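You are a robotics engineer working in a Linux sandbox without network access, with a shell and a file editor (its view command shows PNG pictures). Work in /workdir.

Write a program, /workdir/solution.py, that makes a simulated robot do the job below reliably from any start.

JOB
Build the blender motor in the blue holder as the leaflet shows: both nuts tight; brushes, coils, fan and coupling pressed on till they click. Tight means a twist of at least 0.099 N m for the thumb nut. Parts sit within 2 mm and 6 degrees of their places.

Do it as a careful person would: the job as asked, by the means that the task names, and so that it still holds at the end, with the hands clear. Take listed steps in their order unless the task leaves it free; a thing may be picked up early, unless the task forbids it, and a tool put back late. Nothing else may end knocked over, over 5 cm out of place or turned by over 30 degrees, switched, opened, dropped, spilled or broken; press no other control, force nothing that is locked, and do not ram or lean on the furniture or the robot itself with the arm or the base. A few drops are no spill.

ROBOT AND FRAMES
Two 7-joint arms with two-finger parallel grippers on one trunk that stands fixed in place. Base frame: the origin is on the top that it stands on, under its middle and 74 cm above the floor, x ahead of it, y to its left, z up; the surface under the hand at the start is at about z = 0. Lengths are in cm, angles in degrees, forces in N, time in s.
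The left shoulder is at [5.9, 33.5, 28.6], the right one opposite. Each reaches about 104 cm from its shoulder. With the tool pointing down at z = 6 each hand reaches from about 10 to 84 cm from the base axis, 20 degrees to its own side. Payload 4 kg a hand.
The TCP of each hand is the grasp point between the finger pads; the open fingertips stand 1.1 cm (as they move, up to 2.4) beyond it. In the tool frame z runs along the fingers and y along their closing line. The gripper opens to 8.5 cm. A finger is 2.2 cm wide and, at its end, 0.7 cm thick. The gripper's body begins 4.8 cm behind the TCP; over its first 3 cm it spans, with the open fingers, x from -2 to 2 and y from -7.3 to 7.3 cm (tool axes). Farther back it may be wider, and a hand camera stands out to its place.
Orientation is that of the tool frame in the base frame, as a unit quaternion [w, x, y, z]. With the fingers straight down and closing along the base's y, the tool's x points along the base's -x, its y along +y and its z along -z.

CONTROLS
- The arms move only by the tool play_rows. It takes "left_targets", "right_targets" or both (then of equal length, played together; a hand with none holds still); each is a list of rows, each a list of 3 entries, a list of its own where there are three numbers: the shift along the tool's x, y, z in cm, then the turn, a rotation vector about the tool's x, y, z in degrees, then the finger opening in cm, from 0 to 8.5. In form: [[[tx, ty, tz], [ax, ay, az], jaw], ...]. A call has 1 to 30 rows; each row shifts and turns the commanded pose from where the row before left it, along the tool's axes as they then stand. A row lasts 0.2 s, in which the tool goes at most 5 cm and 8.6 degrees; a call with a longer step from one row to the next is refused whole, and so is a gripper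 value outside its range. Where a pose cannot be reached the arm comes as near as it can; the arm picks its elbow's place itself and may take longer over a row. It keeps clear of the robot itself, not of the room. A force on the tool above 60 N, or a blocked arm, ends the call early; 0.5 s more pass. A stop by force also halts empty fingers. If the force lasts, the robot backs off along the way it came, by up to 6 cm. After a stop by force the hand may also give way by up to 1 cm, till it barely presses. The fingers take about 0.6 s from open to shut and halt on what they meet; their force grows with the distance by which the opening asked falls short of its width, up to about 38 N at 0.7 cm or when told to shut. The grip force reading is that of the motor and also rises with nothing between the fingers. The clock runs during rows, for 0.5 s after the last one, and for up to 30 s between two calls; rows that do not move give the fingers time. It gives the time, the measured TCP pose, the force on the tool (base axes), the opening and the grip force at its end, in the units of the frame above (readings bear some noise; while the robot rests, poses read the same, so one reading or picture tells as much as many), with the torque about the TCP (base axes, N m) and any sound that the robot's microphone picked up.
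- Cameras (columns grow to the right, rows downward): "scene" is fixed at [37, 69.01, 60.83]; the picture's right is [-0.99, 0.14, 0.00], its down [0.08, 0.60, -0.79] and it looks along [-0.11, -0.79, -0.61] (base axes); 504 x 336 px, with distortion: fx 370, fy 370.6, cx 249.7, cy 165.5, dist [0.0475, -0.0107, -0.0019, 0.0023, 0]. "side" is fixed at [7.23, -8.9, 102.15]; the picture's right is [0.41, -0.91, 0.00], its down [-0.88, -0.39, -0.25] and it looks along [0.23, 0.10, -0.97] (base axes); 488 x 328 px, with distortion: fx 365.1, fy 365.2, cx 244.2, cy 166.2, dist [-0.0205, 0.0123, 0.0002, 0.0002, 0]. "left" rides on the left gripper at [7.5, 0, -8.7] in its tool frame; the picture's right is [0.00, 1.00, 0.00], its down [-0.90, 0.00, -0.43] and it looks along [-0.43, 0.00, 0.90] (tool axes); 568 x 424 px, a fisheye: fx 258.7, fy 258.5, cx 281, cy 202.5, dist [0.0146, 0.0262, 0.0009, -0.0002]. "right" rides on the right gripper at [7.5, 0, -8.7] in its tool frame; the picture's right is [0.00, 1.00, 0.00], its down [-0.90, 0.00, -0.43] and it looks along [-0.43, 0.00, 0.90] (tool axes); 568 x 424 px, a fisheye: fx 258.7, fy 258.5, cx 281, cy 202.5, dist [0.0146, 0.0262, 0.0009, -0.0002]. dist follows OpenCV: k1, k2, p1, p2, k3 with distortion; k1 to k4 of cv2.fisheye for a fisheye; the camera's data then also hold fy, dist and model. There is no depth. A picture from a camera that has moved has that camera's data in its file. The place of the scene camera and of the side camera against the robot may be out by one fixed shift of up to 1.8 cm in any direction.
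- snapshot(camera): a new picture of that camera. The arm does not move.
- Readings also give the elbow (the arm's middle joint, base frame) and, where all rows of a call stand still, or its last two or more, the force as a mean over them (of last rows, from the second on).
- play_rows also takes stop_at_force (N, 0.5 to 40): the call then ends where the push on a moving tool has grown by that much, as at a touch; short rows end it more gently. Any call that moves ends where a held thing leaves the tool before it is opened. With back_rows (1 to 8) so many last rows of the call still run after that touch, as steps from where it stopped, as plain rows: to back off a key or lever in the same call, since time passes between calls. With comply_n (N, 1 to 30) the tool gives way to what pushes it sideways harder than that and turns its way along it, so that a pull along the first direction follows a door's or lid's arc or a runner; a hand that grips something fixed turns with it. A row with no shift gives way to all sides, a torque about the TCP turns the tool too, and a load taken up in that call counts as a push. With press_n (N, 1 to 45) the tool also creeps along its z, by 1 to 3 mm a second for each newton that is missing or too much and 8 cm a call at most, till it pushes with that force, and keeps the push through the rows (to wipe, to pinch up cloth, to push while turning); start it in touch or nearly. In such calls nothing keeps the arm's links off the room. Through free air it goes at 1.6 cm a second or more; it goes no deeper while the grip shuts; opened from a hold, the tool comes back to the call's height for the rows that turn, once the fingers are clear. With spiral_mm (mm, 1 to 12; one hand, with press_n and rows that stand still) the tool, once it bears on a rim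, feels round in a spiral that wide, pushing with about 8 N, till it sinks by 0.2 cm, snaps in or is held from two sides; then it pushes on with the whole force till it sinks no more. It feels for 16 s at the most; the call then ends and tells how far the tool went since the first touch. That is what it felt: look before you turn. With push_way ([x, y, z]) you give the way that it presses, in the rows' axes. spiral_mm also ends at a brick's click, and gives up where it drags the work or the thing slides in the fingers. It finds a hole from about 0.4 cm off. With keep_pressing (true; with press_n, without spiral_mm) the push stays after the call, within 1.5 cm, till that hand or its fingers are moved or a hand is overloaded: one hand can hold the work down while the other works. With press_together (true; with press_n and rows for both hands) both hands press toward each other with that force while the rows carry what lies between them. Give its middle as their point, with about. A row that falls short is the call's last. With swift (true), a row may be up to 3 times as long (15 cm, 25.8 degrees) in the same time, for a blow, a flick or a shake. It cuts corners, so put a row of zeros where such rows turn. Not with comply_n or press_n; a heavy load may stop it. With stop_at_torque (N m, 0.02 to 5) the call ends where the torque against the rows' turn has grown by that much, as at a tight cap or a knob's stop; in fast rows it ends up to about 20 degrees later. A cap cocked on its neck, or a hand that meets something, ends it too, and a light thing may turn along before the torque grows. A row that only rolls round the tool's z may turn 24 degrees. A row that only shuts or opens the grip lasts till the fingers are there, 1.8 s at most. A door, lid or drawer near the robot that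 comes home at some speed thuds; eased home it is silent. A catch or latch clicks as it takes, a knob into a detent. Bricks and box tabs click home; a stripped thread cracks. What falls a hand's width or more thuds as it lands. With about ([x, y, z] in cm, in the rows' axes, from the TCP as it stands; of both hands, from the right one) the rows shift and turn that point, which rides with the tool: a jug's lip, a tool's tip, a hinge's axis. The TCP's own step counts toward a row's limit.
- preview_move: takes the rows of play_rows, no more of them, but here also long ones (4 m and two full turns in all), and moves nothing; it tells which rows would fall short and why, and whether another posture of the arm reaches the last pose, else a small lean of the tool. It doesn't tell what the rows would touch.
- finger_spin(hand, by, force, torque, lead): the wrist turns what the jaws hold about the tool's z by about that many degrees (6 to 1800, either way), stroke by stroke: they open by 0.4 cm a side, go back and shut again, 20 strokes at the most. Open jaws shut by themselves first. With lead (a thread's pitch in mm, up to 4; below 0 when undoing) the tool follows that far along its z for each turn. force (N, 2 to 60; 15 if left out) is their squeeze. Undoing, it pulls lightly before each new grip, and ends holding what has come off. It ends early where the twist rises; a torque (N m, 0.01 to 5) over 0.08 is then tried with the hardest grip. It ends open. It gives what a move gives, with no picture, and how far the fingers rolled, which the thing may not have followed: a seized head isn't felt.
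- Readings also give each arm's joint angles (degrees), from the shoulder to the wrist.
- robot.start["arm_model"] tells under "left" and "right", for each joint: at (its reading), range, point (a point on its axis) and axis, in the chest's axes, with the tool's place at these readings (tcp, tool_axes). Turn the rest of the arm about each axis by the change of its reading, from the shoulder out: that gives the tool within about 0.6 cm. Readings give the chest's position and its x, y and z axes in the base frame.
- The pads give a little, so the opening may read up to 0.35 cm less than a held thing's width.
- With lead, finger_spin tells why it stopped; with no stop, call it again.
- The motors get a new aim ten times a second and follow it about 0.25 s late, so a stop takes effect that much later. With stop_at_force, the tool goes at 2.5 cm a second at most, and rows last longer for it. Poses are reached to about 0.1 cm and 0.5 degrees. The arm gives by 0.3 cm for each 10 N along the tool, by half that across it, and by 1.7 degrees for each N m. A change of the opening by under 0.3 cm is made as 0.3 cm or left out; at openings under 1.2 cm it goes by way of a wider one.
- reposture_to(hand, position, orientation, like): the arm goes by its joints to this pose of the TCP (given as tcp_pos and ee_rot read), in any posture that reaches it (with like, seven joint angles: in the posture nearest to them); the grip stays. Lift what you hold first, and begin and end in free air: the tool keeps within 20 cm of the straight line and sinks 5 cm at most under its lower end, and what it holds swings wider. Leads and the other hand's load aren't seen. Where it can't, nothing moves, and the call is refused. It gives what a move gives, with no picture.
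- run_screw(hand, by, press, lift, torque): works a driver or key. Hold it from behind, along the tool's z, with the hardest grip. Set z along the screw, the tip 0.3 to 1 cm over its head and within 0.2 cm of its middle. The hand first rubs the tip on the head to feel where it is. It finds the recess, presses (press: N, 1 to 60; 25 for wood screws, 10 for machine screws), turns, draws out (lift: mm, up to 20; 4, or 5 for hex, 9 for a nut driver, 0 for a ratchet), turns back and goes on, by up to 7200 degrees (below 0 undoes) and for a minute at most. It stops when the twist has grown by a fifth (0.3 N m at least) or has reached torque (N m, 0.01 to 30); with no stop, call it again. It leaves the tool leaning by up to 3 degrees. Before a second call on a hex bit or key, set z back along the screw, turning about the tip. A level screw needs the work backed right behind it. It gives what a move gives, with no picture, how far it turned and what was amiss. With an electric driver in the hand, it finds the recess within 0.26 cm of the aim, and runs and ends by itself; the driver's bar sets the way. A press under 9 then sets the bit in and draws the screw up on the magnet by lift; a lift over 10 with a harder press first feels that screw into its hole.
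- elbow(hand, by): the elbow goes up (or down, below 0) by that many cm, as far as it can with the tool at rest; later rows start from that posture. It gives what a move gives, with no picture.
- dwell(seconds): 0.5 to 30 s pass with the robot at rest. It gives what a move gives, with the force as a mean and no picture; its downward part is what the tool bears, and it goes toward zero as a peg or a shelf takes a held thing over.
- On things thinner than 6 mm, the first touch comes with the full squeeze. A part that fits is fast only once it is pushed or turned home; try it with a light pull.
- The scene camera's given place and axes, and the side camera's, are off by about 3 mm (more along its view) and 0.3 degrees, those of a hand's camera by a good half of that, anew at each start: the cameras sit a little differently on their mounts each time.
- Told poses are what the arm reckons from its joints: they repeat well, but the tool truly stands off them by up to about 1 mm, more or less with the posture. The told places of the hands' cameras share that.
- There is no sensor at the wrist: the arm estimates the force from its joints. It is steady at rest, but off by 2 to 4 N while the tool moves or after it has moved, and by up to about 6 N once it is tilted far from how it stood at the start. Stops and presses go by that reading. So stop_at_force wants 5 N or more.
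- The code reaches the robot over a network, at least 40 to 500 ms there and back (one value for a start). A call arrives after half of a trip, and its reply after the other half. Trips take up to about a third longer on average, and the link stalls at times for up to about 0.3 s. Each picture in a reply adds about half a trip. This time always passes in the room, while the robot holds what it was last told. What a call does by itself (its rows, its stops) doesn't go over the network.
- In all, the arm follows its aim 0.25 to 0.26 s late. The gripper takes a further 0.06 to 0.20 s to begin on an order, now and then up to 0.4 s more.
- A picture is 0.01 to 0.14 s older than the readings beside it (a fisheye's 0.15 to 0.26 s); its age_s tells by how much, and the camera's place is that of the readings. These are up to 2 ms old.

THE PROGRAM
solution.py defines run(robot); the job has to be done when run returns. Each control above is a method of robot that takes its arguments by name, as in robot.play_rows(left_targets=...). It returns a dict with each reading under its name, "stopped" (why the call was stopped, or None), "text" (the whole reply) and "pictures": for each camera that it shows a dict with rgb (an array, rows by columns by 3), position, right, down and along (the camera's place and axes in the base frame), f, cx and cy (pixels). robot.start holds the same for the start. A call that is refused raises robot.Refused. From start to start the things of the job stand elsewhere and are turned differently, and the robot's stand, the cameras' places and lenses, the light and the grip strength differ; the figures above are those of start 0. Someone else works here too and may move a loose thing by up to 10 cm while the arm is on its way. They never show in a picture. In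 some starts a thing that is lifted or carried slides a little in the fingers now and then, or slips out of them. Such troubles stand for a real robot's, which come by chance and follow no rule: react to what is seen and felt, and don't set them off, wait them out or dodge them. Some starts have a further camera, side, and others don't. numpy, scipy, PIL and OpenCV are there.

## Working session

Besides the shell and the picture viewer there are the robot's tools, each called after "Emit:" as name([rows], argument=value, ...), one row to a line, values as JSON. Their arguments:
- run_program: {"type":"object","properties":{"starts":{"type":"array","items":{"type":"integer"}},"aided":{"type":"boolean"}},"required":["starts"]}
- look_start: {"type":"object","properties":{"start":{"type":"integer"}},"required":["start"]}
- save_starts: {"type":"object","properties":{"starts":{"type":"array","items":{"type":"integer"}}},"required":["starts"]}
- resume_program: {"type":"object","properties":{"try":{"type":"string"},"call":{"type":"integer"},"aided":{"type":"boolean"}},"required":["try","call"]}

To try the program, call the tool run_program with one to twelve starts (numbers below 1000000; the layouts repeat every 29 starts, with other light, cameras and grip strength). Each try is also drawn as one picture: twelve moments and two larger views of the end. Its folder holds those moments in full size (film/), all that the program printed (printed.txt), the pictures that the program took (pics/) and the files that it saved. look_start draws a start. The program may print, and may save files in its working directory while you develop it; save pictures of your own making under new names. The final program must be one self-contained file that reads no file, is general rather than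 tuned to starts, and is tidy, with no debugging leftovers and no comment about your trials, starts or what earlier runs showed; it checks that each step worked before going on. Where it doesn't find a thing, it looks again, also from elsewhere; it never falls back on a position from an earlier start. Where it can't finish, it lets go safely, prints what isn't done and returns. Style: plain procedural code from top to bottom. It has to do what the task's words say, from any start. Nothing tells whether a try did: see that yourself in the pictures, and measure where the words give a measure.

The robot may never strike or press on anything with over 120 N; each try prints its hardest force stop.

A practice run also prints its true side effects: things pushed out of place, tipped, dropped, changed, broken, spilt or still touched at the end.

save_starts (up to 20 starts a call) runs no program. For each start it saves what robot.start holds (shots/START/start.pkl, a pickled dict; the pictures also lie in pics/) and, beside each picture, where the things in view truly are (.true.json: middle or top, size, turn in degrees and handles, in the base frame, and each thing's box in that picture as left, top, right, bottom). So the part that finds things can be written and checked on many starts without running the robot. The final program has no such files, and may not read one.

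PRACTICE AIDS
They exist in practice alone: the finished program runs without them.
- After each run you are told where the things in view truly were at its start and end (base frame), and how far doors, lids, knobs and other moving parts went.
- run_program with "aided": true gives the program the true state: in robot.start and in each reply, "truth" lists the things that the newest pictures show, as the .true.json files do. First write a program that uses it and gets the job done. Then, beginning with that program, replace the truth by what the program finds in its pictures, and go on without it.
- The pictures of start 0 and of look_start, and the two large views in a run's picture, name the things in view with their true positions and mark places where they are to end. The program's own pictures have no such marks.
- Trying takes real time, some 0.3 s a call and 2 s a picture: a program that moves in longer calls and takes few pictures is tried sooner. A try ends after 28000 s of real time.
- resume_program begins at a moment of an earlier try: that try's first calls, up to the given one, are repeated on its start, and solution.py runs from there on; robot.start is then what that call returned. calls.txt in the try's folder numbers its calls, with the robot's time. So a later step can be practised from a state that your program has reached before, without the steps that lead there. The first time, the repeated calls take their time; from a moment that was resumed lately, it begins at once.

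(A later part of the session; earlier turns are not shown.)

```bash
cd /workdir/dev; cat m6_find.py m8_look.py
```

```text
# ---------------------------------------------------------------- finding things by their colours

# For each material the mean and the spread of: log brightness, red over green, blue over green.
COLOURS = np.array([
    [0, 0, 0, 9, 9, 9], [-1.6, 0, 0.03, 0.42, 0.1, 0.08], [-0.8, 0.18, -0.38, 0.45, 0.17, 0.13], [-0.95, 0.5, -0.3, 0.4, 0.2, 0.13],
    [-0.65, 0.5, 0.02, 0.4, 0.25, 0.05], [-0.8, 0.62, -0.18, 0.33, 0.22, 0.12], [-0.95, 0.38, -0.13, 0.25, 0.12, 0.05],
    [-1.0, 0.02, -0.04, 0.35, 0.08, 0.07], [-0.45, -0.01, 0.01, 0.35, 0.06, 0.04], [-0.15, 0, 0, 0.24, 0.035, 0.035],
    [-0.2, 0.02, -0.06, 0.27, 0.035, 0.035], [-0.65, -0.19, 0.25, 0.2, 0.05, 0.06], [-0.5, -0.47, 0.25, 0.24, 0.08, 0.06],
    [-0.72, -0.28, -0.17, 0.27, 0.07, 0.05]], np.float32)
MAT_COLOUR = np.float32([0.39, 0.55, 0.455])
BENCH = np.array([[-6, -62], [106, 62]])      # the part of the bench that is searched


def mat_colour(view):
    """The colour of the green mat in a view, which tells its exposure and its colour cast."""
    pixels = np.stack(np.meshgrid(np.arange(20, 548, 6), np.arange(4, 270, 6)), -1).reshape(-1, 2)
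    eye, ways, colours = view['pose'][:3, 3], rays(view, pixels), sample(view['image'], pixels)
    spots = eye + ways * eye[2] / np.maximum(-ways[:, 2:], 1e-3)
    green = (colours[:, 1] > 1.15 * colours[:, 0]) & (colours[:, 1] > 1.03 * colours[:, 2]) & (colours[:, 1] > 0.15)
    middle_of_bench = (np.abs(spots[:, :2] - [50, 0]) < [50, 30]).all(1)
    usable = green & middle_of_bench if (green & middle_of_bench).sum() > 40 else green
    return np.median(colours[usable], 0) if usable.any() else MAT_COLOUR


def suitability(view):
    """How well each pixel suits each material, from 0 to 1 for the likeliest."""
    if 'suitability' not in view:
        red, green, blue = np.moveaxis(view['image'] * (MAT_COLOUR / mat_colour(view)), 2, 0)
        grey = (red + green + blue) / 3
        traits = np.stack([np.log(grey + 0.03), (red - green) / (grey + 0.1), (blue - green) / (grey + 0.1)], -1)
        odds = np.stack([(1 + (((traits - row[:3]) / row[3:]) ** 2).sum(-1) / 6) ** -2.25 / row[3:].prod() ** 0.5 for row in COLOURS])
        view['suitability'] = odds / odds.max(0)
    return view['suitability']


def cover(view, things, materials=range(14)):
    """The pixels that the things' prisms of these materials cover, with a small margin."""
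    mask = np.zeros(view['image'].shape[:2], np.uint8)
    for thing in things:
        for prism, rim in zip(thing['shape']['solids'], thing['shape']['rims']):
            pixels = project(view, apply(thing['pose'], rim))
            pixels = pixels[np.linalg.norm(pixels - view['centre'], axis=1) < 1.35 * view['focal'][0]]
            if prism[8] in materials and len(pixels):
                cv2.fillConvexPoly(mask, cv2.convexHull(np.rint(pixels).astype(np.int32)), 1)
    return cv2.dilate(mask, np.ones((3, 3), np.uint8)) > 0


def unblocked(view, things=()):
    """1 for the pixels that show neither the hand, nor these things, nor the picture's dark corners."""
    rows, columns = np.indices(view['image'].shape[:2])
    mask = (np.hypot(columns - view['centre'][0], rows - view['centre'][1]) < 1.05 * view['focal'][0]) & ~cover(view, view['hand'] + list(things))
    mask[[0, 1, -2, -1]] = False
    return mask.astype(np.float32)


def bench_grid(cell, height):
    xs, ys = (np.arange(low, high, cell, dtype=np.float32) for low, high in BENCH.T)
    return np.stack(np.meshgrid(xs, ys, [height], indexing='ij'), -1)[:, :, 0]


def mean_over_views(views, maps, points):
    """The mean of the maps' values at points. A map holds a weight in its last channel; nearer views count more."""
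    total = 0
    for view, values in zip(views, maps):
        seen = sample(values, project(view, points))
        weight = np.maximum(seen[..., -1:], 0) * np.minimum(45 ** 2 / ((points - view['pose'][:3, 3]) ** 2).sum(-1, keepdims=True), 1.5)
        total = total + np.concatenate([seen[..., :-1] * weight, weight], -1)
    return total[..., :-1] / (total[..., -1:] + 0.3)


def pattern(kind, lean):
    """What a fixture with its contents shows from above: groups of points, each with a height, a material and a weight."""
    random, groups = np.random.default_rng(0), []
    pieces = [(kind, lean, 1.0)] + [(name, shift(*place), 0.4 / len(CONTENTS[kind]) ** 0.5) for name, *place in CONTENTS[kind]]
    for name, pose, weight in pieces:
        tops = SHAPES[name]['faces'][SHAPES[name]['faces'][:, 5] > 0.5]
        tops = tops[random.permutation(len(tops))[:int(120 * weight)]]
        groups += [(point, material, weight / len(tops)) for point, material in zip(apply(pose, tops[:, :3]), tops[:, 6].astype(int))]
    half = SHAPES[kind]['half'] + 1.0
    border = apply(lean, outline(box(half[0], half[1], 0, 0, MAT)[0], half[0] / 8)[0])
    return groups + [(point, MAT, 1 / len(border)) for point in border]


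def find_fixture(kind, views):
    """The place on the bench where a fixture matches the views best, and how well its edges fit there."""
    cell, margin, lean = 0.6, 50, LEANING if kind == 'leaflet' else np.eye(4)
    points, layers = pattern(kind, lean), {}
    keys = [(round(point[2]) if point[2] < 3 else 3 * round(point[2] / 3), material) for point, material, _ in points]
    for material in {material for _, material in keys}:
        maps = [np.dstack([suitability(view)[material], view['unblocked']]) for view in views]
        for key in {key for key in keys if key[1] == material}:
            layers[key] = np.pad(mean_over_views(views, maps, bench_grid(cell, key[0]))[..., 0].astype(np.float32), margin)
    grid, best = bench_grid(cell, 0), (-1, None)
    for yaw in range(0, 360, 4):
        score, steps = 0, np.rint(apply(turn(Z, yaw), [point for point, _, _ in points]) / cell).astype(int) + margin
        for (i, j, _), key, (_, _, weight) in zip(steps, keys, points):
            score += weight * layers[key][i:i + grid.shape[0], j:j + grid.shape[1]]
        if score.max() > best[0]:
            best = score.max(), frame(grid.reshape(-1, 3)[score.argmax()]) @ turn(Z, yaw)
    pose, quality = fit(SHAPES[kind], best[1] @ lean, views, [0.4, 0.4, 0, 0, 0, 2], world['things'])
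    log('fixture', kind, best[0], best[1][:2, 3], heading(best[1][:3, 0]), '->', (pose @ inverse(lean))[:3, 3], heading(pose[:3, 0]), 'q', quality)  #dbg
    return pose, quality


def evidence(view, things):
    """For each material, by how much it explains each pixel better than the mat and the things do: from -1 to 1."""
    covers = np.array([cover(view, things, [material]) for material in range(len(COLOURS))])
    covers[MAT] = ~minimum_filter(covers.any(0), 9)
    values = suitability(view) - (suitability(view) * covers).max(0)
    # On the white tray a pale part has no colour of its own, and shows only by its edges.
    bare = cover(view, [new_thing('tray floor', world['white tray']['pose'])]) & ~maximum_filter(covers[DARK:WHITE].any(0), 3)
    grey = cv2.GaussianBlur(view['image'].mean(2), (0, 0), 0.8)
    detail = (maximum_filter(grey, 5) - minimum_filter(grey, 5)) / (maximum_filter(grey, 5) + 0.05)
    values[STEEL, bare] = values[WHITE, bare] = np.clip(8 * detail[bare] - 0.5, -0.5, 1)
    return values * view['unblocked']


def likely_spots(kind, views):
    """The spots where the views show something of this kind's colours that no known thing explains, the clearest first."""
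    cell, things = 0.3, standing()
    materials = np.unique(SHAPES[kind]['solids'][:, 8]).astype(int)
    maps = [np.dstack([evidence(view, things)[materials].max(0), view['unblocked']]) for view in views]
    grids = np.array([bench_grid(cell, height) for height in (0.6, 1.2, 1.9)])
    relief = np.zeros(grids.shape[1:3], np.float32)
    for part in [thing for thing in things if thing['kind'] in BROAD]:
        points = apply(part['pose'], part['shape']['faces'][:, :3])
        cells = np.clip((points[:, :2] - BENCH[0]) / cell + 0.5, 0, np.array(relief.shape) - 1).astype(int)
        np.maximum.at(relief, tuple(cells.T), points[:, 2])
    grids[..., 2] += relief
    size = max(0.3, 0.3 * SHAPES[kind]['reach']) / cell
    layers = [mean_over_views(views, maps, grid)[..., 0] for grid in grids]
    scores = np.array([cv2.GaussianBlur(layer, (0, 0), size) - cv2.GaussianBlur(layer, (0, 0), 4 * size) for layer in layers])
    peaks = (scores == maximum_filter(scores, (5, 7, 7))) & (scores > 0.3)
    spots, scores = grids[peaks], scores[peaks]
    free = np.all([gap(thing['shape'], apply(inverse(thing['pose']), spots)) > 0.3 for thing in things if thing['kind'] in BULKY], 0)
    return [spots[index] for index in np.argsort(-scores) if free[index]]


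@lru_cache(None)
def facets(kind):
    """Some points on a part's faces, their materials, directions all round, and how much each point shows toward each of these."""
    shape, random = SHAPES[kind], np.random.default_rng(0)
    rows = shape['faces'][random.permutation(len(shape['faces']))[:240]]
    height, yaw = np.linspace(-0.99, 0.99, 100), 2.4 * np.arange(100)
    ways = np.column_stack([np.sqrt(1 - height ** 2) * np.cos(yaw), np.sqrt(1 - height ** 2) * np.sin(yaw), height])
    shown = np.array([np.maximum(rows[:, 3:6] @ way, 0) * ~hidden(rows[:, :3], 50 * way, [new_thing(kind, np.eye(4))]) for way in ways])
    return rows[:, :3].astype(np.float32), rows[:, 6].astype(int), ways, shown / shown.sum(1).mean()


def colour_match(kind, poses, views, maps):
    """How well the views' evidence speaks for a part at each of the poses: from about -1 to 1."""
    (points, materials, ways, shown), total = facets(kind), 0
    spread = points @ poses[:, :3, :3].transpose(0, 2, 1) + poses[:, None, :3, 3]
    for view, values in zip(views, maps):
        toward_eye = ((view['pose'][:3, 3] - spread.mean(1))[:, None] @ poses[:, :3, :3])[:, 0]
        pixels = np.clip(np.rint(project(view, spread)), 0, np.array(values.shape[:0:-1]) - 1).astype(int)
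        total += (values[materials, pixels[..., 1], pixels[..., 0]] * shown[(toward_eye @ ways.T).argmax(1)]).sum(1)
    return total / len(views)


def floor_height(spot):
    """The height of what a part at this spot would rest on."""
    column = spot * [1, 1, 0] + np.arange(0.01, spot[2] + 0.5, 0.02)[:, None] * Z
    filled = np.min([gap(thing['shape'], apply(inverse(thing['pose']), column)) for thing in standing()], 0) < 0
    return column[filled, 2].max(initial=-0.01) + 0.01


def laid_down(kind, attitude):
    """The pose in an attitude at which a part rests on the mat with its middle over the origin."""
    return frame(-apply(attitude, SHAPES[kind]['middle']) * [1, 1, 0] - Z * lowest(new_thing(kind, attitude))) @ attitude


def best_match(kind, attitude, spot, views, maps, resting):
    """The pose near a spot at which a part's colours match best: resting in this attitude, or free and only about in it."""
    shape, random, floor = SHAPES[kind], np.random.default_rng(0), floor_height(spot)
    centres = spot + 0.3 * shape['reach'] * random.normal(size=(900, 3))
    turns = Rotation.from_rotvec(random.uniform(-np.pi, np.pi, (900, 1)) * Z)
    for spread in (1, 0.7, 0.5, 0.35, 0.25, 0.15):
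        poses = np.tile(np.eye(4), (len(centres), 1, 1))
        poses[:, :3, :3] = turns.as_matrix() @ attitude[:3, :3]
        poses[:, :3, 3] = centres - poses[:, :3, :3] @ shape['middle']
        if resting:
            poses[:, 2, 3] = floor - lowest(new_thing(kind, attitude))
        scores = colour_match(kind, poses, views, maps) + 0.25 * turns.apply(Z)[:, 2]
        parents = np.repeat(np.argsort(-scores)[:15], 20)
        noise = spread * random.normal(size=(300, 6)) * (np.arange(300) % 20 > 0)[:, None] * [1, 1, 1, not resting, not resting, 1]
        centres, turns = centres[parents] + 0.15 * shape['reach'] * noise[:, :3], Rotation.from_rotvec(0.3 * noise[:, 3:]) * turns[parents]
    return poses[scores.argmax()]


def outline_match(kind, attitude, spot, views, radius):
    """The pose within a radius of a spot, resting in this attitude, at which the views show most of a part's upper edges."""
    cell, edges, up = 0.1, SHAPES[kind]['edges'], attitude[2, :3]
    edges = edges[(np.abs(edges[:, 6:9] @ up) <= edges[:, 9]) & ~hidden(edges[:, :3], 50 * up, [new_thing(kind, np.eye(4))])]
    resting = shift(z=floor_height(spot)) @ laid_down(kind, attitude)
    level, margin, count = apply(resting, edges[:, :3])[:, 2].mean(), 60, int(radius / cell)
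    steps = cell * np.arange(-count - margin, count + margin + 1)
    grid = np.stack(np.meshgrid(spot[0] + steps, spot[1] + steps, [level], indexing='ij'), -1)[:, :, 0]
    fields, best = [], (-np.inf, None)
    for view in views:
        slope_x, slope_y = np.gradient(cv2.GaussianBlur(sample(view['image'].mean(2), project(view, grid)), (0, 0), 0.8))
        weight = sample(view['unblocked'], project(view, grid)) / (slope_x ** 2 + slope_y ** 2 + 0.012 ** 2)
        fields.append(np.dstack([slope_y ** 2 - slope_x ** 2, -2 * slope_x * slope_y]) * weight[..., None])
    for yaw in range(0, 360, 4):
        pose, score = turn(Z, yaw) @ resting, 0
        points, tangents = apply(pose, edges[:, :3]) - level * Z, edges[:, 3:6] @ pose[:3, :3].T
        for view, field in zip(views, fields):
            ray, stencil = view['pose'][:3, 3] - [spot[0], spot[1], level], np.zeros((2 * margin + 1, 2 * margin + 1, 2), np.float32)
            cells = np.clip(np.rint((points - points[:, 2:] * ray / ray[2]) / cell), -margin, margin).astype(int) + margin
            x, y, _ = unit(tangents - tangents[:, 2:] * ray / ray[2]).T
            np.add.at(stencil, (cells[:, 0], cells[:, 1]), np.column_stack([x ** 2 - y ** 2, 2 * x * y]))
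            score += cv2.matchTemplate(field, stencil, cv2.TM_CCORR)
        if score.max() > best[0]:
            best = score.max(), shift(*spot[:2] + cell * (np.array(np.unravel_index(score.argmax(), score.shape)) - count)) @ pose
    log('outline', kind, up, best[0] / len(edges) / len(views), best[1][:3, 3], heading(best[1][:3, 0]))  #dbg
    return best[1]


def at_rest(kind, pose):
    """The pose made level, and set on the floor, if it nearly is. A round part that does not stand is rolled till its y axis is level."""
    centre = frame(apply(pose, SHAPES[kind]['middle']))
    if kind in EITHER_WAY_UP and pose[2, 2] < 0:
        pose = centre @ turn(pose[:3, 0], 180) @ inverse(centre) @ pose
    up = pose[2, :3]
    if kind not in TWO_FOLD and abs(up[2]) < 0.97:
        pose = pose @ turn(Z, heading(up))
    nearest = pose[:3, np.abs(pose[2, :3]).argmax()] * np.sign(pose[2, np.abs(pose[2, :3]).argmax()])
    if nearest[2] < 0.98:
        return pose
    pose = centre @ turn(unit(np.cross(nearest, Z)), angle(nearest, Z)) @ inverse(centre) @ pose
    drop = lowest(new_thing(kind, pose)) - floor_height(centre[:3, 3])
    return shift(z=-drop) @ pose if abs(drop) < 0.15 else pose


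def recognise(kinds, spot, views, guess=None):
    """The part of one of these kinds that close views show at a spot, or None. A part that is guessed to be there is tried too."""
    things, best, part = standing(), 0.5, None
    if guess is not None:
        pose, quality = fit(guess['shape'], guess['pose'], views, usual_slack(guess), things)
        log('   ? guess', guess['kind'], quality)  #dbg
        if quality > SEEN:
            best, part = quality + 0.2, {**guess, 'pose': pose}
            part['dbg'] = 9, quality, best  #dbg
    maps = [evidence(view, things) for view in views]
    for view, values in zip(views, maps):
        eye, pixels = view['pose'][:3, 3], np.argwhere(view['unblocked'].T)
        pixels = pixels[np.linalg.norm(pixels - project(view, spot), axis=1) < 45]
        ways = rays(view, pixels)
        behind = hidden(eye + ways * (eye[2] - spot[2]) / np.maximum(-ways[:, 2:], 0.1), eye, things)
        values[:, pixels[behind, 1], pixels[behind, 0]] = 0
    for kind, attitude, resting in [(kind, *way) for kind in kinds for way in product(ATTITUDES[kind], (True, False))]:
        shape = SHAPES[kind]
        if resting and kind in ('plate', 'bridge'):
            roughly = apply(outline_match(kind, attitude, spot, views, 2.5), shape['middle'])
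            pose = outline_match(kind, attitude, np.append(roughly[:2], spot[2]), views, 0.6)
        else:
            pose = best_match(kind, attitude, spot, views, maps, resting)
        pose, _ = fit(shape, pose, views, [0.15, 0.15, 0.05, 0, 0, 6] if resting else [0.1] * 3 + [4] * 3, things, 6)
        pose, quality = fit(shape, at_rest(kind, pose), views, [0.05, 0.05, 0, 0, 0, 2], things, 3)
        match = colour_match(kind, pose[None], views, maps)[0]
        score = 0.5 * min(match, 0.6) + quality - 0.5 * abs(clearance(new_thing(kind, pose), things)) - 0.05 * (not resting)
        log('   ?', kind, resting, np.round(pose[2, :3], 2), apply(pose, SHAPES[kind]['middle']), 'match', match, 'q', quality, score)  #dbg
        if score > best and match > 0 and quality > SEEN:
            best, part = score, new_thing(kind, pose)
            part['dbg'] = match, quality, score  #dbg
    if part is not None and guess is not None and part['kind'] == guess['kind'] and distance(part['pose'], guess['pose']) < 0.4:
        return {**guess, **part}
    return part


# ---------------------------------------------------------------- looking for things

# Two sets of stations from which to survey the bench: ahead, aside, height, and the tool's tilt and turn.
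STATIONS = [[(20, 22, 36, 0, 0), (36, 14, 36, 0, 0), (54, 22, 36, 0, 0), (70, 14, 36, 25, 0)],
            [(20, 38, 34, 0, 90), (24, 12, 30, 0, 180), (44, 34, 32, 0, 90), (44, 4, 30, 0, 180), (64, 30, 32, 15, 90), (72, 6, 30, 30, 0)]]
SEEN = 0.38         # the share of a thing's edges that must match for it to count as seen


def survey(stations):
    """Views of the whole bench, first the left hand's and then the right hand's."""
    views = []
    for hand in HANDS:
        set_jaw(hand, 8.5)
        for ahead, aside, height, tilt, yaw in stations:
            with suppress(Trouble):
                travel(hand, [shift(ahead, aside * SIDE[hand], height) @ turn(Y, -tilt) @ turn(Z, 180 - yaw * SIDE[hand]) @ DOWN])
            views.append(look(hand))
    return views


def refit(thing, views, slack, reach=8):
    """Corrects a thing's pose if its edges show in the views. Returns whether they do."""
    pose, quality = fit(thing['shape'], thing['pose'], views, slack, standing(thing), reach)
    if quality < 0.52:
        farther, match = fit(thing['shape'], thing['pose'], views, 2.5 * np.array(slack), standing(thing), 2 * reach)
        log('   wider', thing['kind'], quality, match, (farther - pose)[:3, 3])  #dbg
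        if match > max(quality + 0.08, 0.48):
            pose, quality = farther, match
    log('fit', thing['kind'], [v['id'] for v in views], pose[:3, 3], 'moved', (pose - thing['pose'])[:3, 3], rotation_between(thing['pose'], pose), 'q', quality)  #dbg
    if quality > SEEN:
        for part in world['things'] if thing['kind'] == 'holder' else ():
            if 'place' in part:
                part['pose'] = pose @ part['place']
        thing['pose'] = pose
    return quality > SEEN


def usual_slack(part):
    return [0.15, 0.15, 0, 0, 0, 4] if np.abs(part['pose'][2, :3]).max() > 0.999 else [0.15] * 3 + [3] * 3


def find_fixtures(views):
    """Finds the leaflet, the trays, the stand and the holder, and the parts that stand in them."""
    for kind in CONTENTS:
        pose, quality = find_fixture(kind, views)
        if quality < SEEN:
            views += survey(STATIONS[1])
            pose, quality = find_fixture(kind, views)
        if quality < 0.8 * SEEN:
            raise Stuck('the %s was not found' % kind)
        world[kind] = new_thing(kind, pose)
        world['things'].append(world[kind])
        if kind == 'leaflet':
            foot = pose @ inverse(LEANING)
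            for view in views:
                view['unblocked'] = unblocked(view, [world[kind]])
            world['things'].append(new_thing('backdrop', frame(foot[:3, 3]) @ turn(Z, 90 * round(heading(foot[:3, 0]) / 90))))
        for name, *place in CONTENTS[kind]:
            part = new_thing(name, pose @ shift(*place))
            world['things' if refit(part, views, [0.35, 0.35, 0, 0, 0, 2 * (name in TWO_FOLD)], 6) else 'lost'].append(part)


def vantage(spot, depths):
    """A hand, and three poses of it from which its camera sees a spot closely and from different sides."""
    options, things = [], standing()
    for hand, depth, yaw, tilt in product(HANDS, depths, range(0, 360, 30), (0, 20, -20, 35)):
        poses = [frame(spot) @ turn(Z, yaw) @ turn(Y, tilt) @ DOWN @ frame(-world['mount'][hand][:3, 3] - depth * np.array(way))
                 for way in ((-0.4, 0.5, 1), (0.15, 0, 1.1), (-0.4, -0.5, 1))]
        strain, joints = best_posture(hand, poses)
        options.append((strain + 0.4 * depth + 0.05 * abs(tilt), hand, poses, joints))
    best = 99, None, []
    for cost, hand, poses, joints in sorted(options, key=lambda option: option[0]):
        if cost >= best[0]:
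            break
        cost += 4 * sum(hidden(spot[None] + 0.5 * Z, (pose @ world['mount'][hand])[:3, 3], things)[0] for pose in poses)
        if cost < best[0] and all(clearance(hand_at(pose, 8.5), things) > 1.2 and arm_clearance(hand, angles) > 1 for pose, angles in zip(poses, joints)):
            best = cost, hand, poses
    log('vantage', spot, best[:2])  #dbg
    return best[1:]


def views_of(spot, depths=(15, 20, 26, 33)):
    """Views of a spot from different sides, as far as a hand gets there."""
    (hand, poses), views = vantage(spot, depths), []
    for index in range(len(poses)):
        with suppress(Trouble):
            set_jaw(hand, 8.5)
            travel(hand, poses[index:])
            views.append(look(hand))
    for thing in standing():
        if thing['kind'] not in BULKY and 'place' not in thing and gap(thing['shape'], apply(inverse(thing['pose']), spot)) < 3:
            refit(thing, views, [0.15, 0.15, 0, 0, 0, 0.5], 6)
    return views


def two_views(hand):
    """Views from a little to the side, if there is room, and from where the tool stands."""
    here, views = world['aim'][hand], []
    for back, side in product((0, 3, 6, 9), (4, -4)):
        behind, aside = here @ shift(z=-back), here @ shift(0, side, -back)
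        if best_posture(hand, [here, aside])[0] < np.inf and line_is_clear(hand, behind, aside, 0.5, 0.5):
            way = [behind] if back else []
            for pose in way + [aside]:
                glide(hand, pose)
            views.append(look(hand))
            for pose in way + [here]:
                glide(hand, pose)
            break
    return views + [look(hand)]


def all_in_place(views, *but):
    """Whether the loose parts that should show well in the views do. Those that don't are forgotten."""
    gone = []
    for part in loose(*but):
        skin = apply(part['pose'], part['shape']['skin'][::9])
        near = [view for view in views if distance(view['pose'], part['pose']) < 30 and in_picture(view, middle(part))
                and hidden(skin, view['pose'][:3, 3], standing(part) + view['hand']).mean() < 0.4]
        if near and not refit(part, near, usual_slack(part), 5):
            gone.append(part)
    for part in gone:
        forget(part)
    return not gone


def missing():
    """The kinds of which a part is not accounted for."""
    return list(Counter(step[0] for step in STEPS) - Counter(thing['kind'] for thing in world['things']))


def inspect(spot, views, guess=None):
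    """Notes the missing part that close views show at a spot, if they show one."""
    log_inspect(missing(), spot, views)  #dbg
    part = recognise(missing(), spot, views, guess) if views else None
    log('inspect', spot, part and (part['kind'], middle(part), part['pose'][2, :3], np.array(part['dbg'])))  #dbg
    if part is not None:
        world['things'].append(part)


def follow_up(views, centre=0 * Z, radius=np.inf):
    """Inspects the spots round a centre where the views show something like a missing part, but none twice."""
    for kind in missing() if views else ():
        for spot in [spot for spot in likely_spots(kind, views) if np.linalg.norm(spot - centre) < radius][:7]:
            if kind in missing() and all(np.linalg.norm((spot - other)[:2]) > 1.2 for other in world['inspected']):
                world['inspected'].append(spot)
                inspect(spot, views_of(spot))


def search_near():
    """Looks for each lost part where it was last seen, and round there."""
    while world['lost']:
        part = world['lost'].pop()
        spot = middle(part) if clearance(part, standing()) < 0.5 else middle(part) * [1, 1, 0] + Z
        if part['kind'] in missing():
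            inspect(spot, views_of(spot), part)
        if part['kind'] in missing():
            follow_up(views_of(spot, (28, 33)), spot, 16)


def search_bench(kind):
    """Looks all over the bench for a missing part: first at new spots only, and then at all."""
    for _ in range(2):
        for stations in STATIONS:
            follow_up(survey(stations))
            if kind not in missing():
                return
        world['inspected'] = []
```

```bash
cd /workdir/dev; cat m7_grasp.py m4_fit.py d_log.py x_drop.py
```

```text
# ---------------------------------------------------------------- choosing a grip
# A grip is the frame between two faces of a part, with y along the closing line; the width there; and half the faces' size.

def across(width, breadth, bottom, top, yaw=0):
    return turn(Z, yaw) @ shift(z=(bottom + top) / 2), width, breadth, (top - bottom) / 2


def end_to_end(length, radius, x=0.0):
    return shift(x, 0, length / 2) @ turn(X, 90), length, radius, radius


# A part's first grip is the one to fit it with.
GRIPS = {
    'bearing': [across(2.1, 0, 0, 0.75), end_to_end(0.75, 0.7)],
    'long spacer': [across(1.14, 0, 0, 2.0), end_to_end(2.0, 0.4)],
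    'short spacer': [across(1.12, 0, 0, 1.0), end_to_end(1.0, 0.4)],
    'stator': [across(4.7, 1.0, 1.4, 3.4), across(5.6, 0, 1.4, 3.4, 90)],
    'rotor': [across(0.8, 0, 7.9, 9.85), across(2.86, 0, 2.4, 5.1)],
    'plate': [across(5.63, 0, 0, 0.4, 9), across(5.63, 0, 0, 0.4, 99)],      # on two of its rim's facets
    'brush': [across(1.2, 0.7, 0.5, 1.58, 90), across(1.68, 0.4, 0.7, 1.5), end_to_end(1.58, 0.25)],
    'bridge': [across(5.6, 0.7, 1.4, 1.9), across(5.76, 0, 0.4, 1.9, 90), end_to_end(1.9, 0.5, STUD)],
    'nut': [across(1.32, 0, 0.3, 1.4), end_to_end(1.4, 0.3)],
    'coil': [across(1.2, 0, 0.5, 2.08), end_to_end(2.08, 0.18)],
    'fan': [across(4.4, 0, 0, 1.0)],
    'coupling': [across(2.0, 0, 0, 1.05), end_to_end(1.83, 0.6)],
}
TILTS = sorted({wrap(quarter + sign * tilt) for quarter in (0, 90, 180, 270) for sign in (1, -1) for tilt in (0, 12, 22, 30, 38, 45)})
OFFSETS = (0, -0.2, 0.2, -0.45, 0.45, -0.75, 0.75)
PLAY = 0.9          # by how much the fingers stand wider than a part that they go round
DROPS = (0, 0.35, 0.7)      # how high over the mat a part is let go where the fingertips would touch first
BACK_OFF = 6.0      # how far from a part the hand begins its approach


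def twins(kind):
    """The turns that leave a part looking the same."""
    return np.array([turn(Z, yaw) for yaw in range(0, 360, 180 if kind in TWO_FOLD else 30 if kind == 'fan' else 15)])


@lru_cache(None)
def holds(kind, number, tilt, offset):
    """The tool's poses in the part's frame, from a deep bite to a shallow one, each with the share of the faces that it covers."""
    centre, width, breadth, height = GRIPS[kind][number]
    sideways, up = np.meshgrid(np.linspace(-breadth, breadth, 5), np.linspace(-height, height, 15))
    points = apply(inverse(turn(Y, tilt) @ DOWN), np.column_stack([sideways.ravel(), 0 * up.ravel(), up.ravel()]))[:, [0, 2, 1]]
    options = []
    for bite in np.arange(min(points[:, 1].max(), 1.2) + 0.36, -0.8, -0.12):
        pad = np.array(box(1.1, 1.75, -1, 1, DARK, offset, bite - 1.75, radius=0.5))
        covered = np.clip(-prism_depths(pad, points) / 0.25, 0, 1).mean()
        hold = centre @ turn(Y, tilt) @ DOWN @ shift(offset, 0, bite - fingertips(width))
        hand = hand_at(hold, width + 0.3)
        if covered > 0.25 and gap(hand['shape'], apply(inverse(hand['pose']), SHAPES[kind]['skin'])).min() > 0:
            options.append((hold, covered))
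    return options


def approach(pose):
    return [pose @ shift(z=-BACK_OFF), pose]


def hand_fits(pose, widths, things):
    """Whether the fingers can get to this pose at the wider opening, and close there to the narrower one."""
    checks = ((0, widths[0]), (0, widths[1] + 0.2), (1, widths[1] + 0.2), (2.5, widths[1]), (BACK_OFF, widths[1]))
    return all(clearance(hand_at(pose @ shift(z=-back), width), things, 0.11) > 0.1 for back, width in checks)


def reachable(places, hold, most_lean):
    """Of a part's places, those where the tool, at this hold, points down and closes most nearly level; and how far it leans."""
    slopes = (places @ hold)[:, 2, :3]
    leans = np.degrees(np.arccos(np.clip(-slopes[:, 2], -1, 1)))
    usable = (leans < most_lean) & (np.abs(slopes[:, 1]) < 0.6)
    usable &= np.abs(slopes[:, 1]) < np.abs(slopes[usable, 1]).min(initial=1) + 0.1
    return places[usable], leans[usable].min(initial=np.inf)


def failures(hand, pose):
    """How often something has gone wrong when the hand made for about this pose."""
    return sum(hand == who and distance(pose, where) < 3 and np.linalg.norm(rotation_between(pose, where)) < 20 for who, where in world['failed'])


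def best_stance(hand, places, options, widths, things, bound):
    """Of the places of a part, the cheapest for the hand to hold it at: its cost, the place and the deepest hold that fits."""
    stances = [best_posture(hand, approach(place @ options[0][0])) for place in places]
    best = bound, None, None
    for index in np.argsort([strain for strain, _ in stances]):
        (strain, joints), place = stances[index], places[index]
        strain += 4 * failures(hand, place @ options[0][0])
        if (strain + 4 * (1 - options[0][1]) < best[0] and min(arm_clearance(hand, angles) for angles in joints) > 1
                and hand_fits(place @ options[-1][0], widths, things)):
            depth = next(depth for depth, (hold, _) in enumerate(options) if hand_fits(place @ hold, widths, things))
            best = min(best, (strain + 4 * (1 - options[depth][1]), place, depth), key=lambda stance: stance[0])
    return best


def plan_move(part, goals, numbers, most_lean=61, offsets=OFFSETS, play=PLAY, skews=(0,)):
    """The best way to take the part from where it lies to one of the goals with one of the grips, or None.

    A skew is a turn that the closing fingers give to the part.
    """
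    kind, things, centre, ways = part['kind'], standing(part), frame(middle(part)), []
    poses = np.concatenate([centre @ turn(Z, skew) @ inverse(centre) @ part['pose'] @ twins(kind) for skew in skews])
    if kind in EITHER_WAY_UP and part['pose'][2, 2] < 0.5:
        poses = np.concatenate([poses, poses @ frame(part['shape']['middle']) @ turn(X, 180) @ frame(-part['shape']['middle'])])
    for number, tilt in product(numbers, TILTS) if len(goals) else ():
        direction, width = GRIPS[kind][number][0] @ turn(Y, tilt) @ DOWN, GRIPS[kind][number][1]
        (starts, first_lean), (ends, last_lean) = reachable(poses, direction, 61), reachable(np.array(goals), direction, most_lean)
        for offset in offsets if len(starts) and len(ends) else ():
            options = [(hold, covered) for hold, covered in holds(kind, number, tilt, offset)
                       if min(lowest(hand_at(places[0] @ hold, width)) for places in (starts, ends)) > 0.1]
            if options:
                ways.append((number + (first_lean + last_lean) / 12 + abs(offset), starts, ends, options, (width, width + play), (number, tilt, offset)))
    best, plan = 30.0, None
    for (cost, starts, ends, options, widths, dbg), hand in product(sorted(ways, key=lambda way: way[0]), HANDS):
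        least = 4 * (1 - options[0][1])
        if cost + 2 * least < best:
            first, start, depth = best_stance(hand, starts, options, widths, things, best - cost - least)
            if start is not None:
                second, goal, shallower = best_stance(hand, ends, options[depth:], widths, things, best - cost - first)
                if goal is not None:
                    best = cost + first + second
                    plan = {'cost': best, 'hand': hand, 'twin': inverse(part['pose']) @ start, 'goal': goal,
                            'hold': options[depth + shallower][0], 'widths': widths}
                    plan['dbg'] = (best, *dbg, options[depth + shallower][1], play)  #dbg
    log('plan', kind, plan and (plan['hand'], np.array(plan['dbg']), 'to', plan['goal'][:3, 3].round(0), plan['goal'][2, :3].round(1)))  #dbg
    return plan


def easy_to_turn(part, place, things):
    """Whether a part that lies at this place can be reached with the tool leaning halfway toward its top."""
    toward_top = heading(place[:3, 2] if abs(place[2, 2]) < 0.5 else place[:3, 0])
    pose = frame(apply(place, part['shape']['middle'])) @ turn(Z, toward_top) @ turn(Y, 52) @ DOWN @ shift(z=-3.8)
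    stances = [(hand, *best_posture(hand, approach(pose))) for hand in HANDS]
    return (any(strain < 2 and arm_clearance(hand, joints[0]) > 3 for hand, strain, joints in stances)
            and all(clearance(hand_at(there, 3), things) > 0.4 for there in approach(pose)))


def free_places(part, attitude):
    """Poses in an attitude on the bare mat, with much room round them and near both the part and the holder."""
    spots, things = bench_grid(3, 1).reshape(-1, 3), standing(part)
    spots = spots[(np.abs(spots[:, :2] - [45, 0]) < [27, 40]).all(1)]
    room = np.min([gap(thing['shape'], apply(inverse(thing['pose']), spots)) - 4 * (thing['kind'] in BULKY) for thing in things], 0)
    detour = sum(np.linalg.norm(spots - middle(thing), axis=1) for thing in (part, world['holder']))
    costs, places = np.where(room > part['shape']['reach'] + 2, 0.15 * detour - np.minimum(room, 8), np.inf), []
    resting = laid_down(part['kind'], attitude)
    while len(places) < 36 and costs.min() < np.inf:
        spot = spots[costs.argmin()]
        turned = [shift(*spot[:2]) @ turn(Z, yaw) @ resting for yaw in range(0, 360, 30)]
        places += [place for place in turned if attitude[2, 2] > 0.2 or easy_to_turn(part, place, things)]
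        costs[np.linalg.norm(spots - spot, axis=1) < 10] = np.inf
    return places


def upright_places(part):
    """Where a part can be stood upright: the rotor in its stand, the others on the mat."""
    if part['kind'] == 'rotor':
        return list(world['stand']['pose'] @ shift(*CONTENTS['stand'][0][1:]) @ twins('rotor'))
    return free_places(part, np.eye(4))


def plan_regrip(part):
    """A move after which the part is easier to fit: stood upright, else turned toward that, else taken to where there is room."""
    kind, up = part['kind'], part['pose'][2, :3]

    def best_plan(places, drops=DROPS, **options):
        plans = [(plan_move(part, [shift(z=drop) @ place for place in places], range(len(GRIPS[kind])), **options), drop) for drop in drops]
        return min([(plan['cost'] + 5 * drop, drop, plan) for plan, drop in plans if plan], default=[None])[-1]

    plan = best_plan(upright_places(part), DROPS[:1] if kind in ('brush', 'coil', 'rotor', 'nut', 'long spacer') else DROPS)
    # The bridge and the fan cannot be laid on their sides: they are leant far enough to tip over the right way.
    for lean in (55, 65, 75) if kind in ('bridge', 'fan') else (90,):
        if plan is None and angle(up, Z) > lean + 15:
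            plan = best_plan([place for sign in (1, -1) for place in free_places(part, turn(X if kind == 'bridge' else Y, sign * lean))])
    if plan is None:
        attitudes = [attitude @ turn(Z, yaw) for attitude in ATTITUDES[kind] for yaw in (0, 180)]
        places = free_places(part, max(attitudes, key=lambda attitude: attitude[2, :3] @ up))
        plan = best_plan(places) or best_plan(places, DROPS[1:2], play=0.4, skews=(0, 8, -8, 16, -16))
    return plan


# ---------------------------------------------------------------- fitting a shape's edges to pictures

GAMMA = 2.2


def middle(thing):
    return apply(thing['pose'], thing['shape']['middle'])


def hidden(points, eye, things):
    """Which points lie behind one of the things, seen from eye."""
    result = np.zeros(len(points), bool)
    ways, lengths = unit(eye - points), np.linalg.norm(eye - points, axis=1)
    for thing in things:
        if thing.get('kind') == 'backdrop':
            continue
        shape, offset, to_local = thing['shape'], middle(thing) - points, inverse(thing['pose'])
        along = np.maximum((offset * ways).sum(1), 0)
        index = np.flatnonzero(~result & (np.linalg.norm(offset - along[:, None] * ways, axis=1) < shape['reach']))
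        gone, end = np.maximum(along - shape['reach'], 0.06), np.minimum(along + shape['reach'], lengths - 3)
        while len(index):
            room = gap(shape, apply(to_local, points[index] + gone[index, None] * ways[index]))
            result[index] = room < -0.012
            gone[index] += np.maximum(room, np.minimum(0.06 + 0.15 * gone[index], 0.25))
            index = index[~result[index] & (gone[index] < end[index])]
    return result


def in_picture(view, points):
    pixels = project(view, points)
    height, width = view['image'].shape[:2]
    inside = (pixels > 4).all(-1) & (pixels < [width - 5, height - 5]).all(-1)
    return inside & (np.linalg.norm(pixels - view['centre'], axis=-1) < 1.05 * view['focal'][0])


def visible_edges(shape, pose, view, others):
    """The shape's edge points that the view shows."""
    eye = view['pose'][:3, 3]
    edges = shape['edges']
    facing = (unit(apply(inverse(pose), eye) - edges[:, :3]) * edges[:, 6:9]).sum(1)
    edges = edges[np.abs(facing) <= edges[:, 9]]
    points = apply(pose, edges[:, :3])
    keep = in_picture(view, points) & (np.abs((unit(eye - points) * (edges[:, 3:6] @ pose[:3, :3].T)).sum(1)) < 0.95)
    keep[keep] = ~hidden(points[keep], eye, [{'shape': shape, 'pose': pose}] + others + view['hand'])
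    return edges[keep]


def edge_profiles(view, points, tangents, reach):
    """Pixels and normals of edge points, and how steeply the picture changes across them, every half pixel."""
    pixels = project(view, points)
    along = unit(project(view, points + 0.02 * tangents) - pixels)
    across = along[:, ::-1] * [1, -1]
    offsets = np.arange(-reach - 1, reach + 1.01, 0.5)[:, None, None] * across[:, None, None]
    lines = pixels[:, None, None] + offsets + np.array([[-0.8], [0], [0.8]]) * along[:, None, None]
    light = (np.maximum(sample(view['image'], lines), 0) ** GAMMA).mean(2)
    steepness = np.linalg.norm(light[:, 2:] - light[:, :-2], axis=-1)
    return pixels, across, steepness / (GAMMA * (light.mean((1, 2))[:, None] + 0.01) ** (1 - 1 / GAMMA))


def nearest_steps(profiles):
    """For each profile the offset in pixels of its likeliest step, and how clear that is."""
    before, here, after = profiles[:, :-2], profiles[:, 1:-1], profiles[:, 2:]
    offsets = (np.arange(here.shape[1]) - here.shape[1] // 2) / 2
    merit = np.where((here >= before) & (here > after), np.sqrt(here) * np.exp(-(offsets / offsets[-1]) ** 2), 0)
    pick = np.arange(len(profiles)), merit.argmax(1)
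    bend = np.minimum(before[pick] - 2 * here[pick] + after[pick], -1e-6)
    offsets = offsets[pick[1]] + np.clip(0.25 * (before[pick] - after[pick]) / bend, -0.25, 0.25)
    return offsets, (merit[pick] > 0) * here[pick] ** 2 / (here[pick] ** 2 + 0.025 ** 2)


def best_trial(slopes, profiles, slack):
    """Of many small moves, the one that puts most edge points on steps."""
    stride, centre = len(slopes) // 500 + 1, profiles.shape[1] // 2
    slopes, profiles = slopes[::stride], profiles[::stride]
    peaks = np.pad((profiles / (maximum_filter1d(profiles, 7) + 0.025)) ** 2, ((0, 0), (1, 1)))
    random, step = np.random.default_rng(0), np.zeros((1, 6))
    for spread in (1.3, 0.5, 0.2):
        trials = np.concatenate([step, np.repeat(step, 1500 // len(step), 0) + spread * slack * random.normal(size=(1500, 6))])
        columns = np.clip(np.rint(2 * trials @ slopes.T).astype(int) + centre + 1, 0, 2 * centre + 2)
        scores = peaks[np.arange(len(peaks)), columns].mean(1) - 0.004 * ((trials / slack) ** 2).sum(1)
        step = trials[np.argsort(-scores)[:10]]
    return step[0]


def fit(shape, pose, views, slack, others=(), reach=8, axes=np.eye(3)):
    """Moves the shape till its edges lie on those in the views. Returns the pose and the share of edges that match.

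    slack tells how far it is expected to be off, along the given axes and then round them; reach is the same in pixels.
    """
    slack = np.concatenate([slack[:3], np.radians(slack[3:])]) + 1e-5
    pivot, start, total = apply(pose, shape['middle']), pose, np.zeros(6)
    for stage, reach in enumerate((reach, 2, 1.5, 1.5)):
        if stage < 2:
            seen = [(view, visible_edges(shape, pose, view, list(others))) for view in views]
            seen = [(view, edges) for view, edges in seen if len(edges) > 8]
            if not seen:
                return start, 0.0
        slopes, profiles = [], []
        for view, edges in seen:
            points = apply(pose, edges[:, :3])
            pixels, across, profile = edge_profiles(view, points, edges[:, 3:6] @ pose[:3, :3].T, reach)
            gradient = np.stack([((project(view, points + 1e-3 * axis) - pixels) * across).sum(1) for axis in axes.T], 1) * 1e3
            slopes.append(np.hstack([gradient, np.cross((points - pivot) @ axes, gradient)]))
            profiles.append(profile)
        slopes, profiles = np.concatenate(slopes), np.concatenate(profiles)
        if stage == 0:
            step = best_trial(slopes, profiles, slack)
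        else:
            (offsets, clear), step = nearest_steps(profiles), np.zeros(6)
            for scale in reach * np.array([0.6, 0.4, 0.3, 0.3]):
                weighted = slopes.T * clear / (1 + ((offsets - slopes @ step) / scale) ** 2) ** 2
                step = np.linalg.solve(weighted @ slopes + np.diag(slack ** -2), weighted @ offsets - total / slack ** 2)
        total += step
        pose = frame(pivot + axes @ total[:3]) @ turn(axes @ total[3:], np.degrees(1)) @ frame(-pivot) @ start
    return pose, np.mean(clear * np.exp(-((offsets - slopes @ step) / 0.8) ** 2))


import pickle, time, builtins
np.set_printoptions(precision=2, suppress=True, linewidth=200)
LOG = open('log.txt', 'w')
VIEWS = []
def log(*a): builtins.print(*[round(float(x), 3) if isinstance(x, (float, np.floating)) else x for x in a], file=LOG, flush=True)
CALLS = [0]
def log_act(control, arguments, reply):
    CALLS[0] += 1
    LAST_TRUTH[0] = reply.get('truth', [])
    hand = arguments.get('hand') or ('left' if 'left_targets' in arguments else 'right')
    extra = {k: (np.round(v, 2).tolist() if isinstance(v, (list, float)) else v) for k, v in arguments.items() if not k.endswith('_targets') and k not in ('hand', 'position', 'orientation', 'like')}
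    rows = arguments.get(hand + '_targets', [])
    notes = [l for l in reply['text'].split('\n') if l and 'joints allow' not in l and not l.startswith('stops so far') and not any(l.startswith(k) for k in ('clock', 'left_', 'right_', 'chest'))]
    log('   .', CALLS[0], 't%.0f' % reply['clock'], control[:4], hand[0], len(rows), extra or '', np.array(reply[hand + '_tcp_pos']), 'F', np.round(reply[hand + '_ft_force'], 0), 'w', reply[hand + '_gripper_width'], reply[hand + '_finger_force'],
        np.round(reply[hand + '_joint angles']).astype(int) if control == 'reposture_to' else '', reply['stopped'] or '', ' | '.join(notes))
def log_view(hand, view):
    CALLS[0] += 1
    view['id'] = len(VIEWS)
    VIEWS.append(view['id'])
    v = {k: view[k] for k in ('pose', 'focal', 'centre', 'dist', 'tool', 'id')}
    v['rgb'] = (view['image'] * 255).round().astype(np.uint8); v['opening'] = opening(hand); v['side'] = hand
    v['things'] = [(t['kind'], t['pose']) for t in world['things']]
    with open('views.pkl', 'ab') as f: pickle.dump(v, f)
    log('   . view', view['id'], hand)
def things_from_truth(T):
    names = {'wound stator': 'stator', 'wound rotor': 'rotor', 'brush plate': 'plate', 'bridge bracket': 'bridge', 'shaft bearing': 'bearing', 'long spacer': 'long spacer', 'short spacer': 'short spacer', 'thumb nut': 'nut', 'carbon brush': 'brush', 'choke coil': 'coil'}
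    out = []
    for t in T:
        k = names[t['name']]
        pose = frame(t['centre']) @ turn(Z, t['yaw']) @ turn(Y, t['tilt']) @ frame(-SHAPES[k]['middle'])
        if t['tilt'] == 0: pose[2, 3] = t['foot_top_z'][0]
        out.append(new_thing(k, pose))
    return out


def save(kind, place):
    d = {k: v for k, v in world.items() if k not in ('robot', 'reading')}
    shapes = [(t, t.pop('shape')) for t in world['things'] + world['lost']]
    pickle.dump((d, kind, place, len(VIEWS)), open('world%d.pkl' % CALLS[0], 'wb'))
    for t, shape in shapes: t['shape'] = shape


def restore(robot, fn):
    d, kind, place, _ = pickle.load(open(fn, 'rb'))
    world.update(d, robot=robot, reading=robot.start)
    for t in world['things'] + world['lost']: t['shape'] = SHAPES[t['kind']]
    CALLS[0] = int(fn.split('world')[-1][:-4])
    return kind, place


def log_inspect(kinds, spot, views):
    with open('inspect.pkl', 'ab') as f: pickle.dump((kinds, spot, [v['id'] for v in views], [(t['kind'], t['pose']) for t in standing()]), f)


def true_of(part, T):
    T = [t for t in T if part['kind'].split()[-1] in t['name']]
    return min(T, key=lambda t: np.linalg.norm(t['centre'] - middle(part))) if T else None


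def log_truth(part):
    t = true_of(part, LAST_TRUTH[0])
    u = [u for u in LAST_TRUTH[0] if u['name'] == {'brush': 'brush plate', 'coil': 'bridge bracket'}.get(part['kind'], 'wound stator') and t and np.linalg.norm(np.subtract(u['centre'], t['centre'])[:2]) < 4]
    if t: log('truth', t['name'], 'off', t['centre'] - middle(part), 'tilt', t['tilt'], 'yaw', t['yaw'], 'z', t['foot_top_z'], *(('| host', np.subtract(t['centre'], u[0]['centre']) @ world['holder']['pose'][:3, :3], 'tilt', u[0]['tilt'], u[0]['foot_top_z']) if u else ()))


def log_grip(hand, view, pose, quality):
    part, axes = world['held'][hand], view['tool'][:3, :3]
    old = view['tool'] @ part['in hand']; m = part['shape']['middle']
    wide, q = fit(part['shape'], old, [view], [0.25, 0.03, 0.25, 0.3, 4, 0.3], standing(), 12, axes)
    t = true_of(part, LAST_TRUTH[0])
    log('grip', part['kind'], view['id'], 'moved', (apply(pose, m) - apply(old, m)) @ axes, 'q', quality, '| wide', (apply(wide, m) - apply(old, m)) @ axes, (old[:3, :3] @ rotation_between(old, wide)) @ axes, 'q', q,
        *(('| true', (t['centre'] - apply(old, m)) @ axes, t['tilt']) if t else ()))


LAST_TRUTH = [[]]


def log_seat(part, views, place):
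    name = {'brush': 'plate', 'coil': 'bridge'}.get(part['kind'])
    for seat in [t for t in world['things'] if t['kind'] == name and 'place' in t and place[2, 3] > 5]:
        H = world['holder']['pose']
        pose, q = fit(seat['shape'], seat['pose'], views, [0.08, 0.08, 0.01, 3 if name == 'plate' else 0.2, 0.2, 1], standing(seat), 6, H[:3, :3])
        spot = apply(inverse(seat['pose']) @ H, place[:3, 3] + 0.5 * Z)
        t = true_of(seat, LAST_TRUTH[0])
        log('seat', name, (apply(pose, spot) - apply(seat['pose'], spot)) @ H[:3, :3], (seat['pose'][:3, :3] @ rotation_between(seat['pose'], pose)) @ H[:3, :3], 'q', q, *(('true', (t['centre'] - middle(seat)) @ H[:3, :3], t['tilt']) if t else ()), 'tool x', views[-1]['tool'][:3, 0] @ H[:3, :3])


# ---- recovery test: lets go of parts in the air on purpose
_take, _act, _build_step = take, act, build_step
DROP = {'left': None, 'armed': True, 'rng': None}
ODDS = {'long spacer': 0.25, 'short spacer': 0.25, 'nut': 0.3, 'brush': 0.15, 'coil': 0.15, 'bearing': 0.3}
def build_step(*a):
    if DROP['rng'] is None: DROP['rng'] = np.random.default_rng(int(world['robot'].start['pictures']['left']['rgb'].astype(np.int64).sum()))
    DROP['armed'] = True
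    return _build_step(*a)
def take(part, plan):
    DROP['left'] = None
    _take(part, plan)
    if DROP['armed'] and DROP['rng'].random() < ODDS.get(part['kind'], 0.5):
        DROP['left'] = int(DROP['rng'].choice([1, 1, 2, 2, 3, 4]))
def act(control, **arguments):
    reply = _act(control, **arguments)
    held = [h for h in HANDS if world['held'][h] is not None]
    if held and DROP['left'] is not None:
        DROP['left'] -= 1
        if DROP['left'] == 0:
            DROP['left'], DROP['armed'], hand = None, False, held[0]
            part = world['held'][hand]
            log('DROP', part['kind'], middle(part))
            row = lambda w: [[0, 0, 0], [0, 0, 0], float(w)]
            return _act('play_rows', **{hand + '_targets': [row(part['width'] + 0.8)] * 4 + [row(0)] * 5}) and _act('play_rows', **{hand + '_targets': [row(0)] * 5})
    return reply
```

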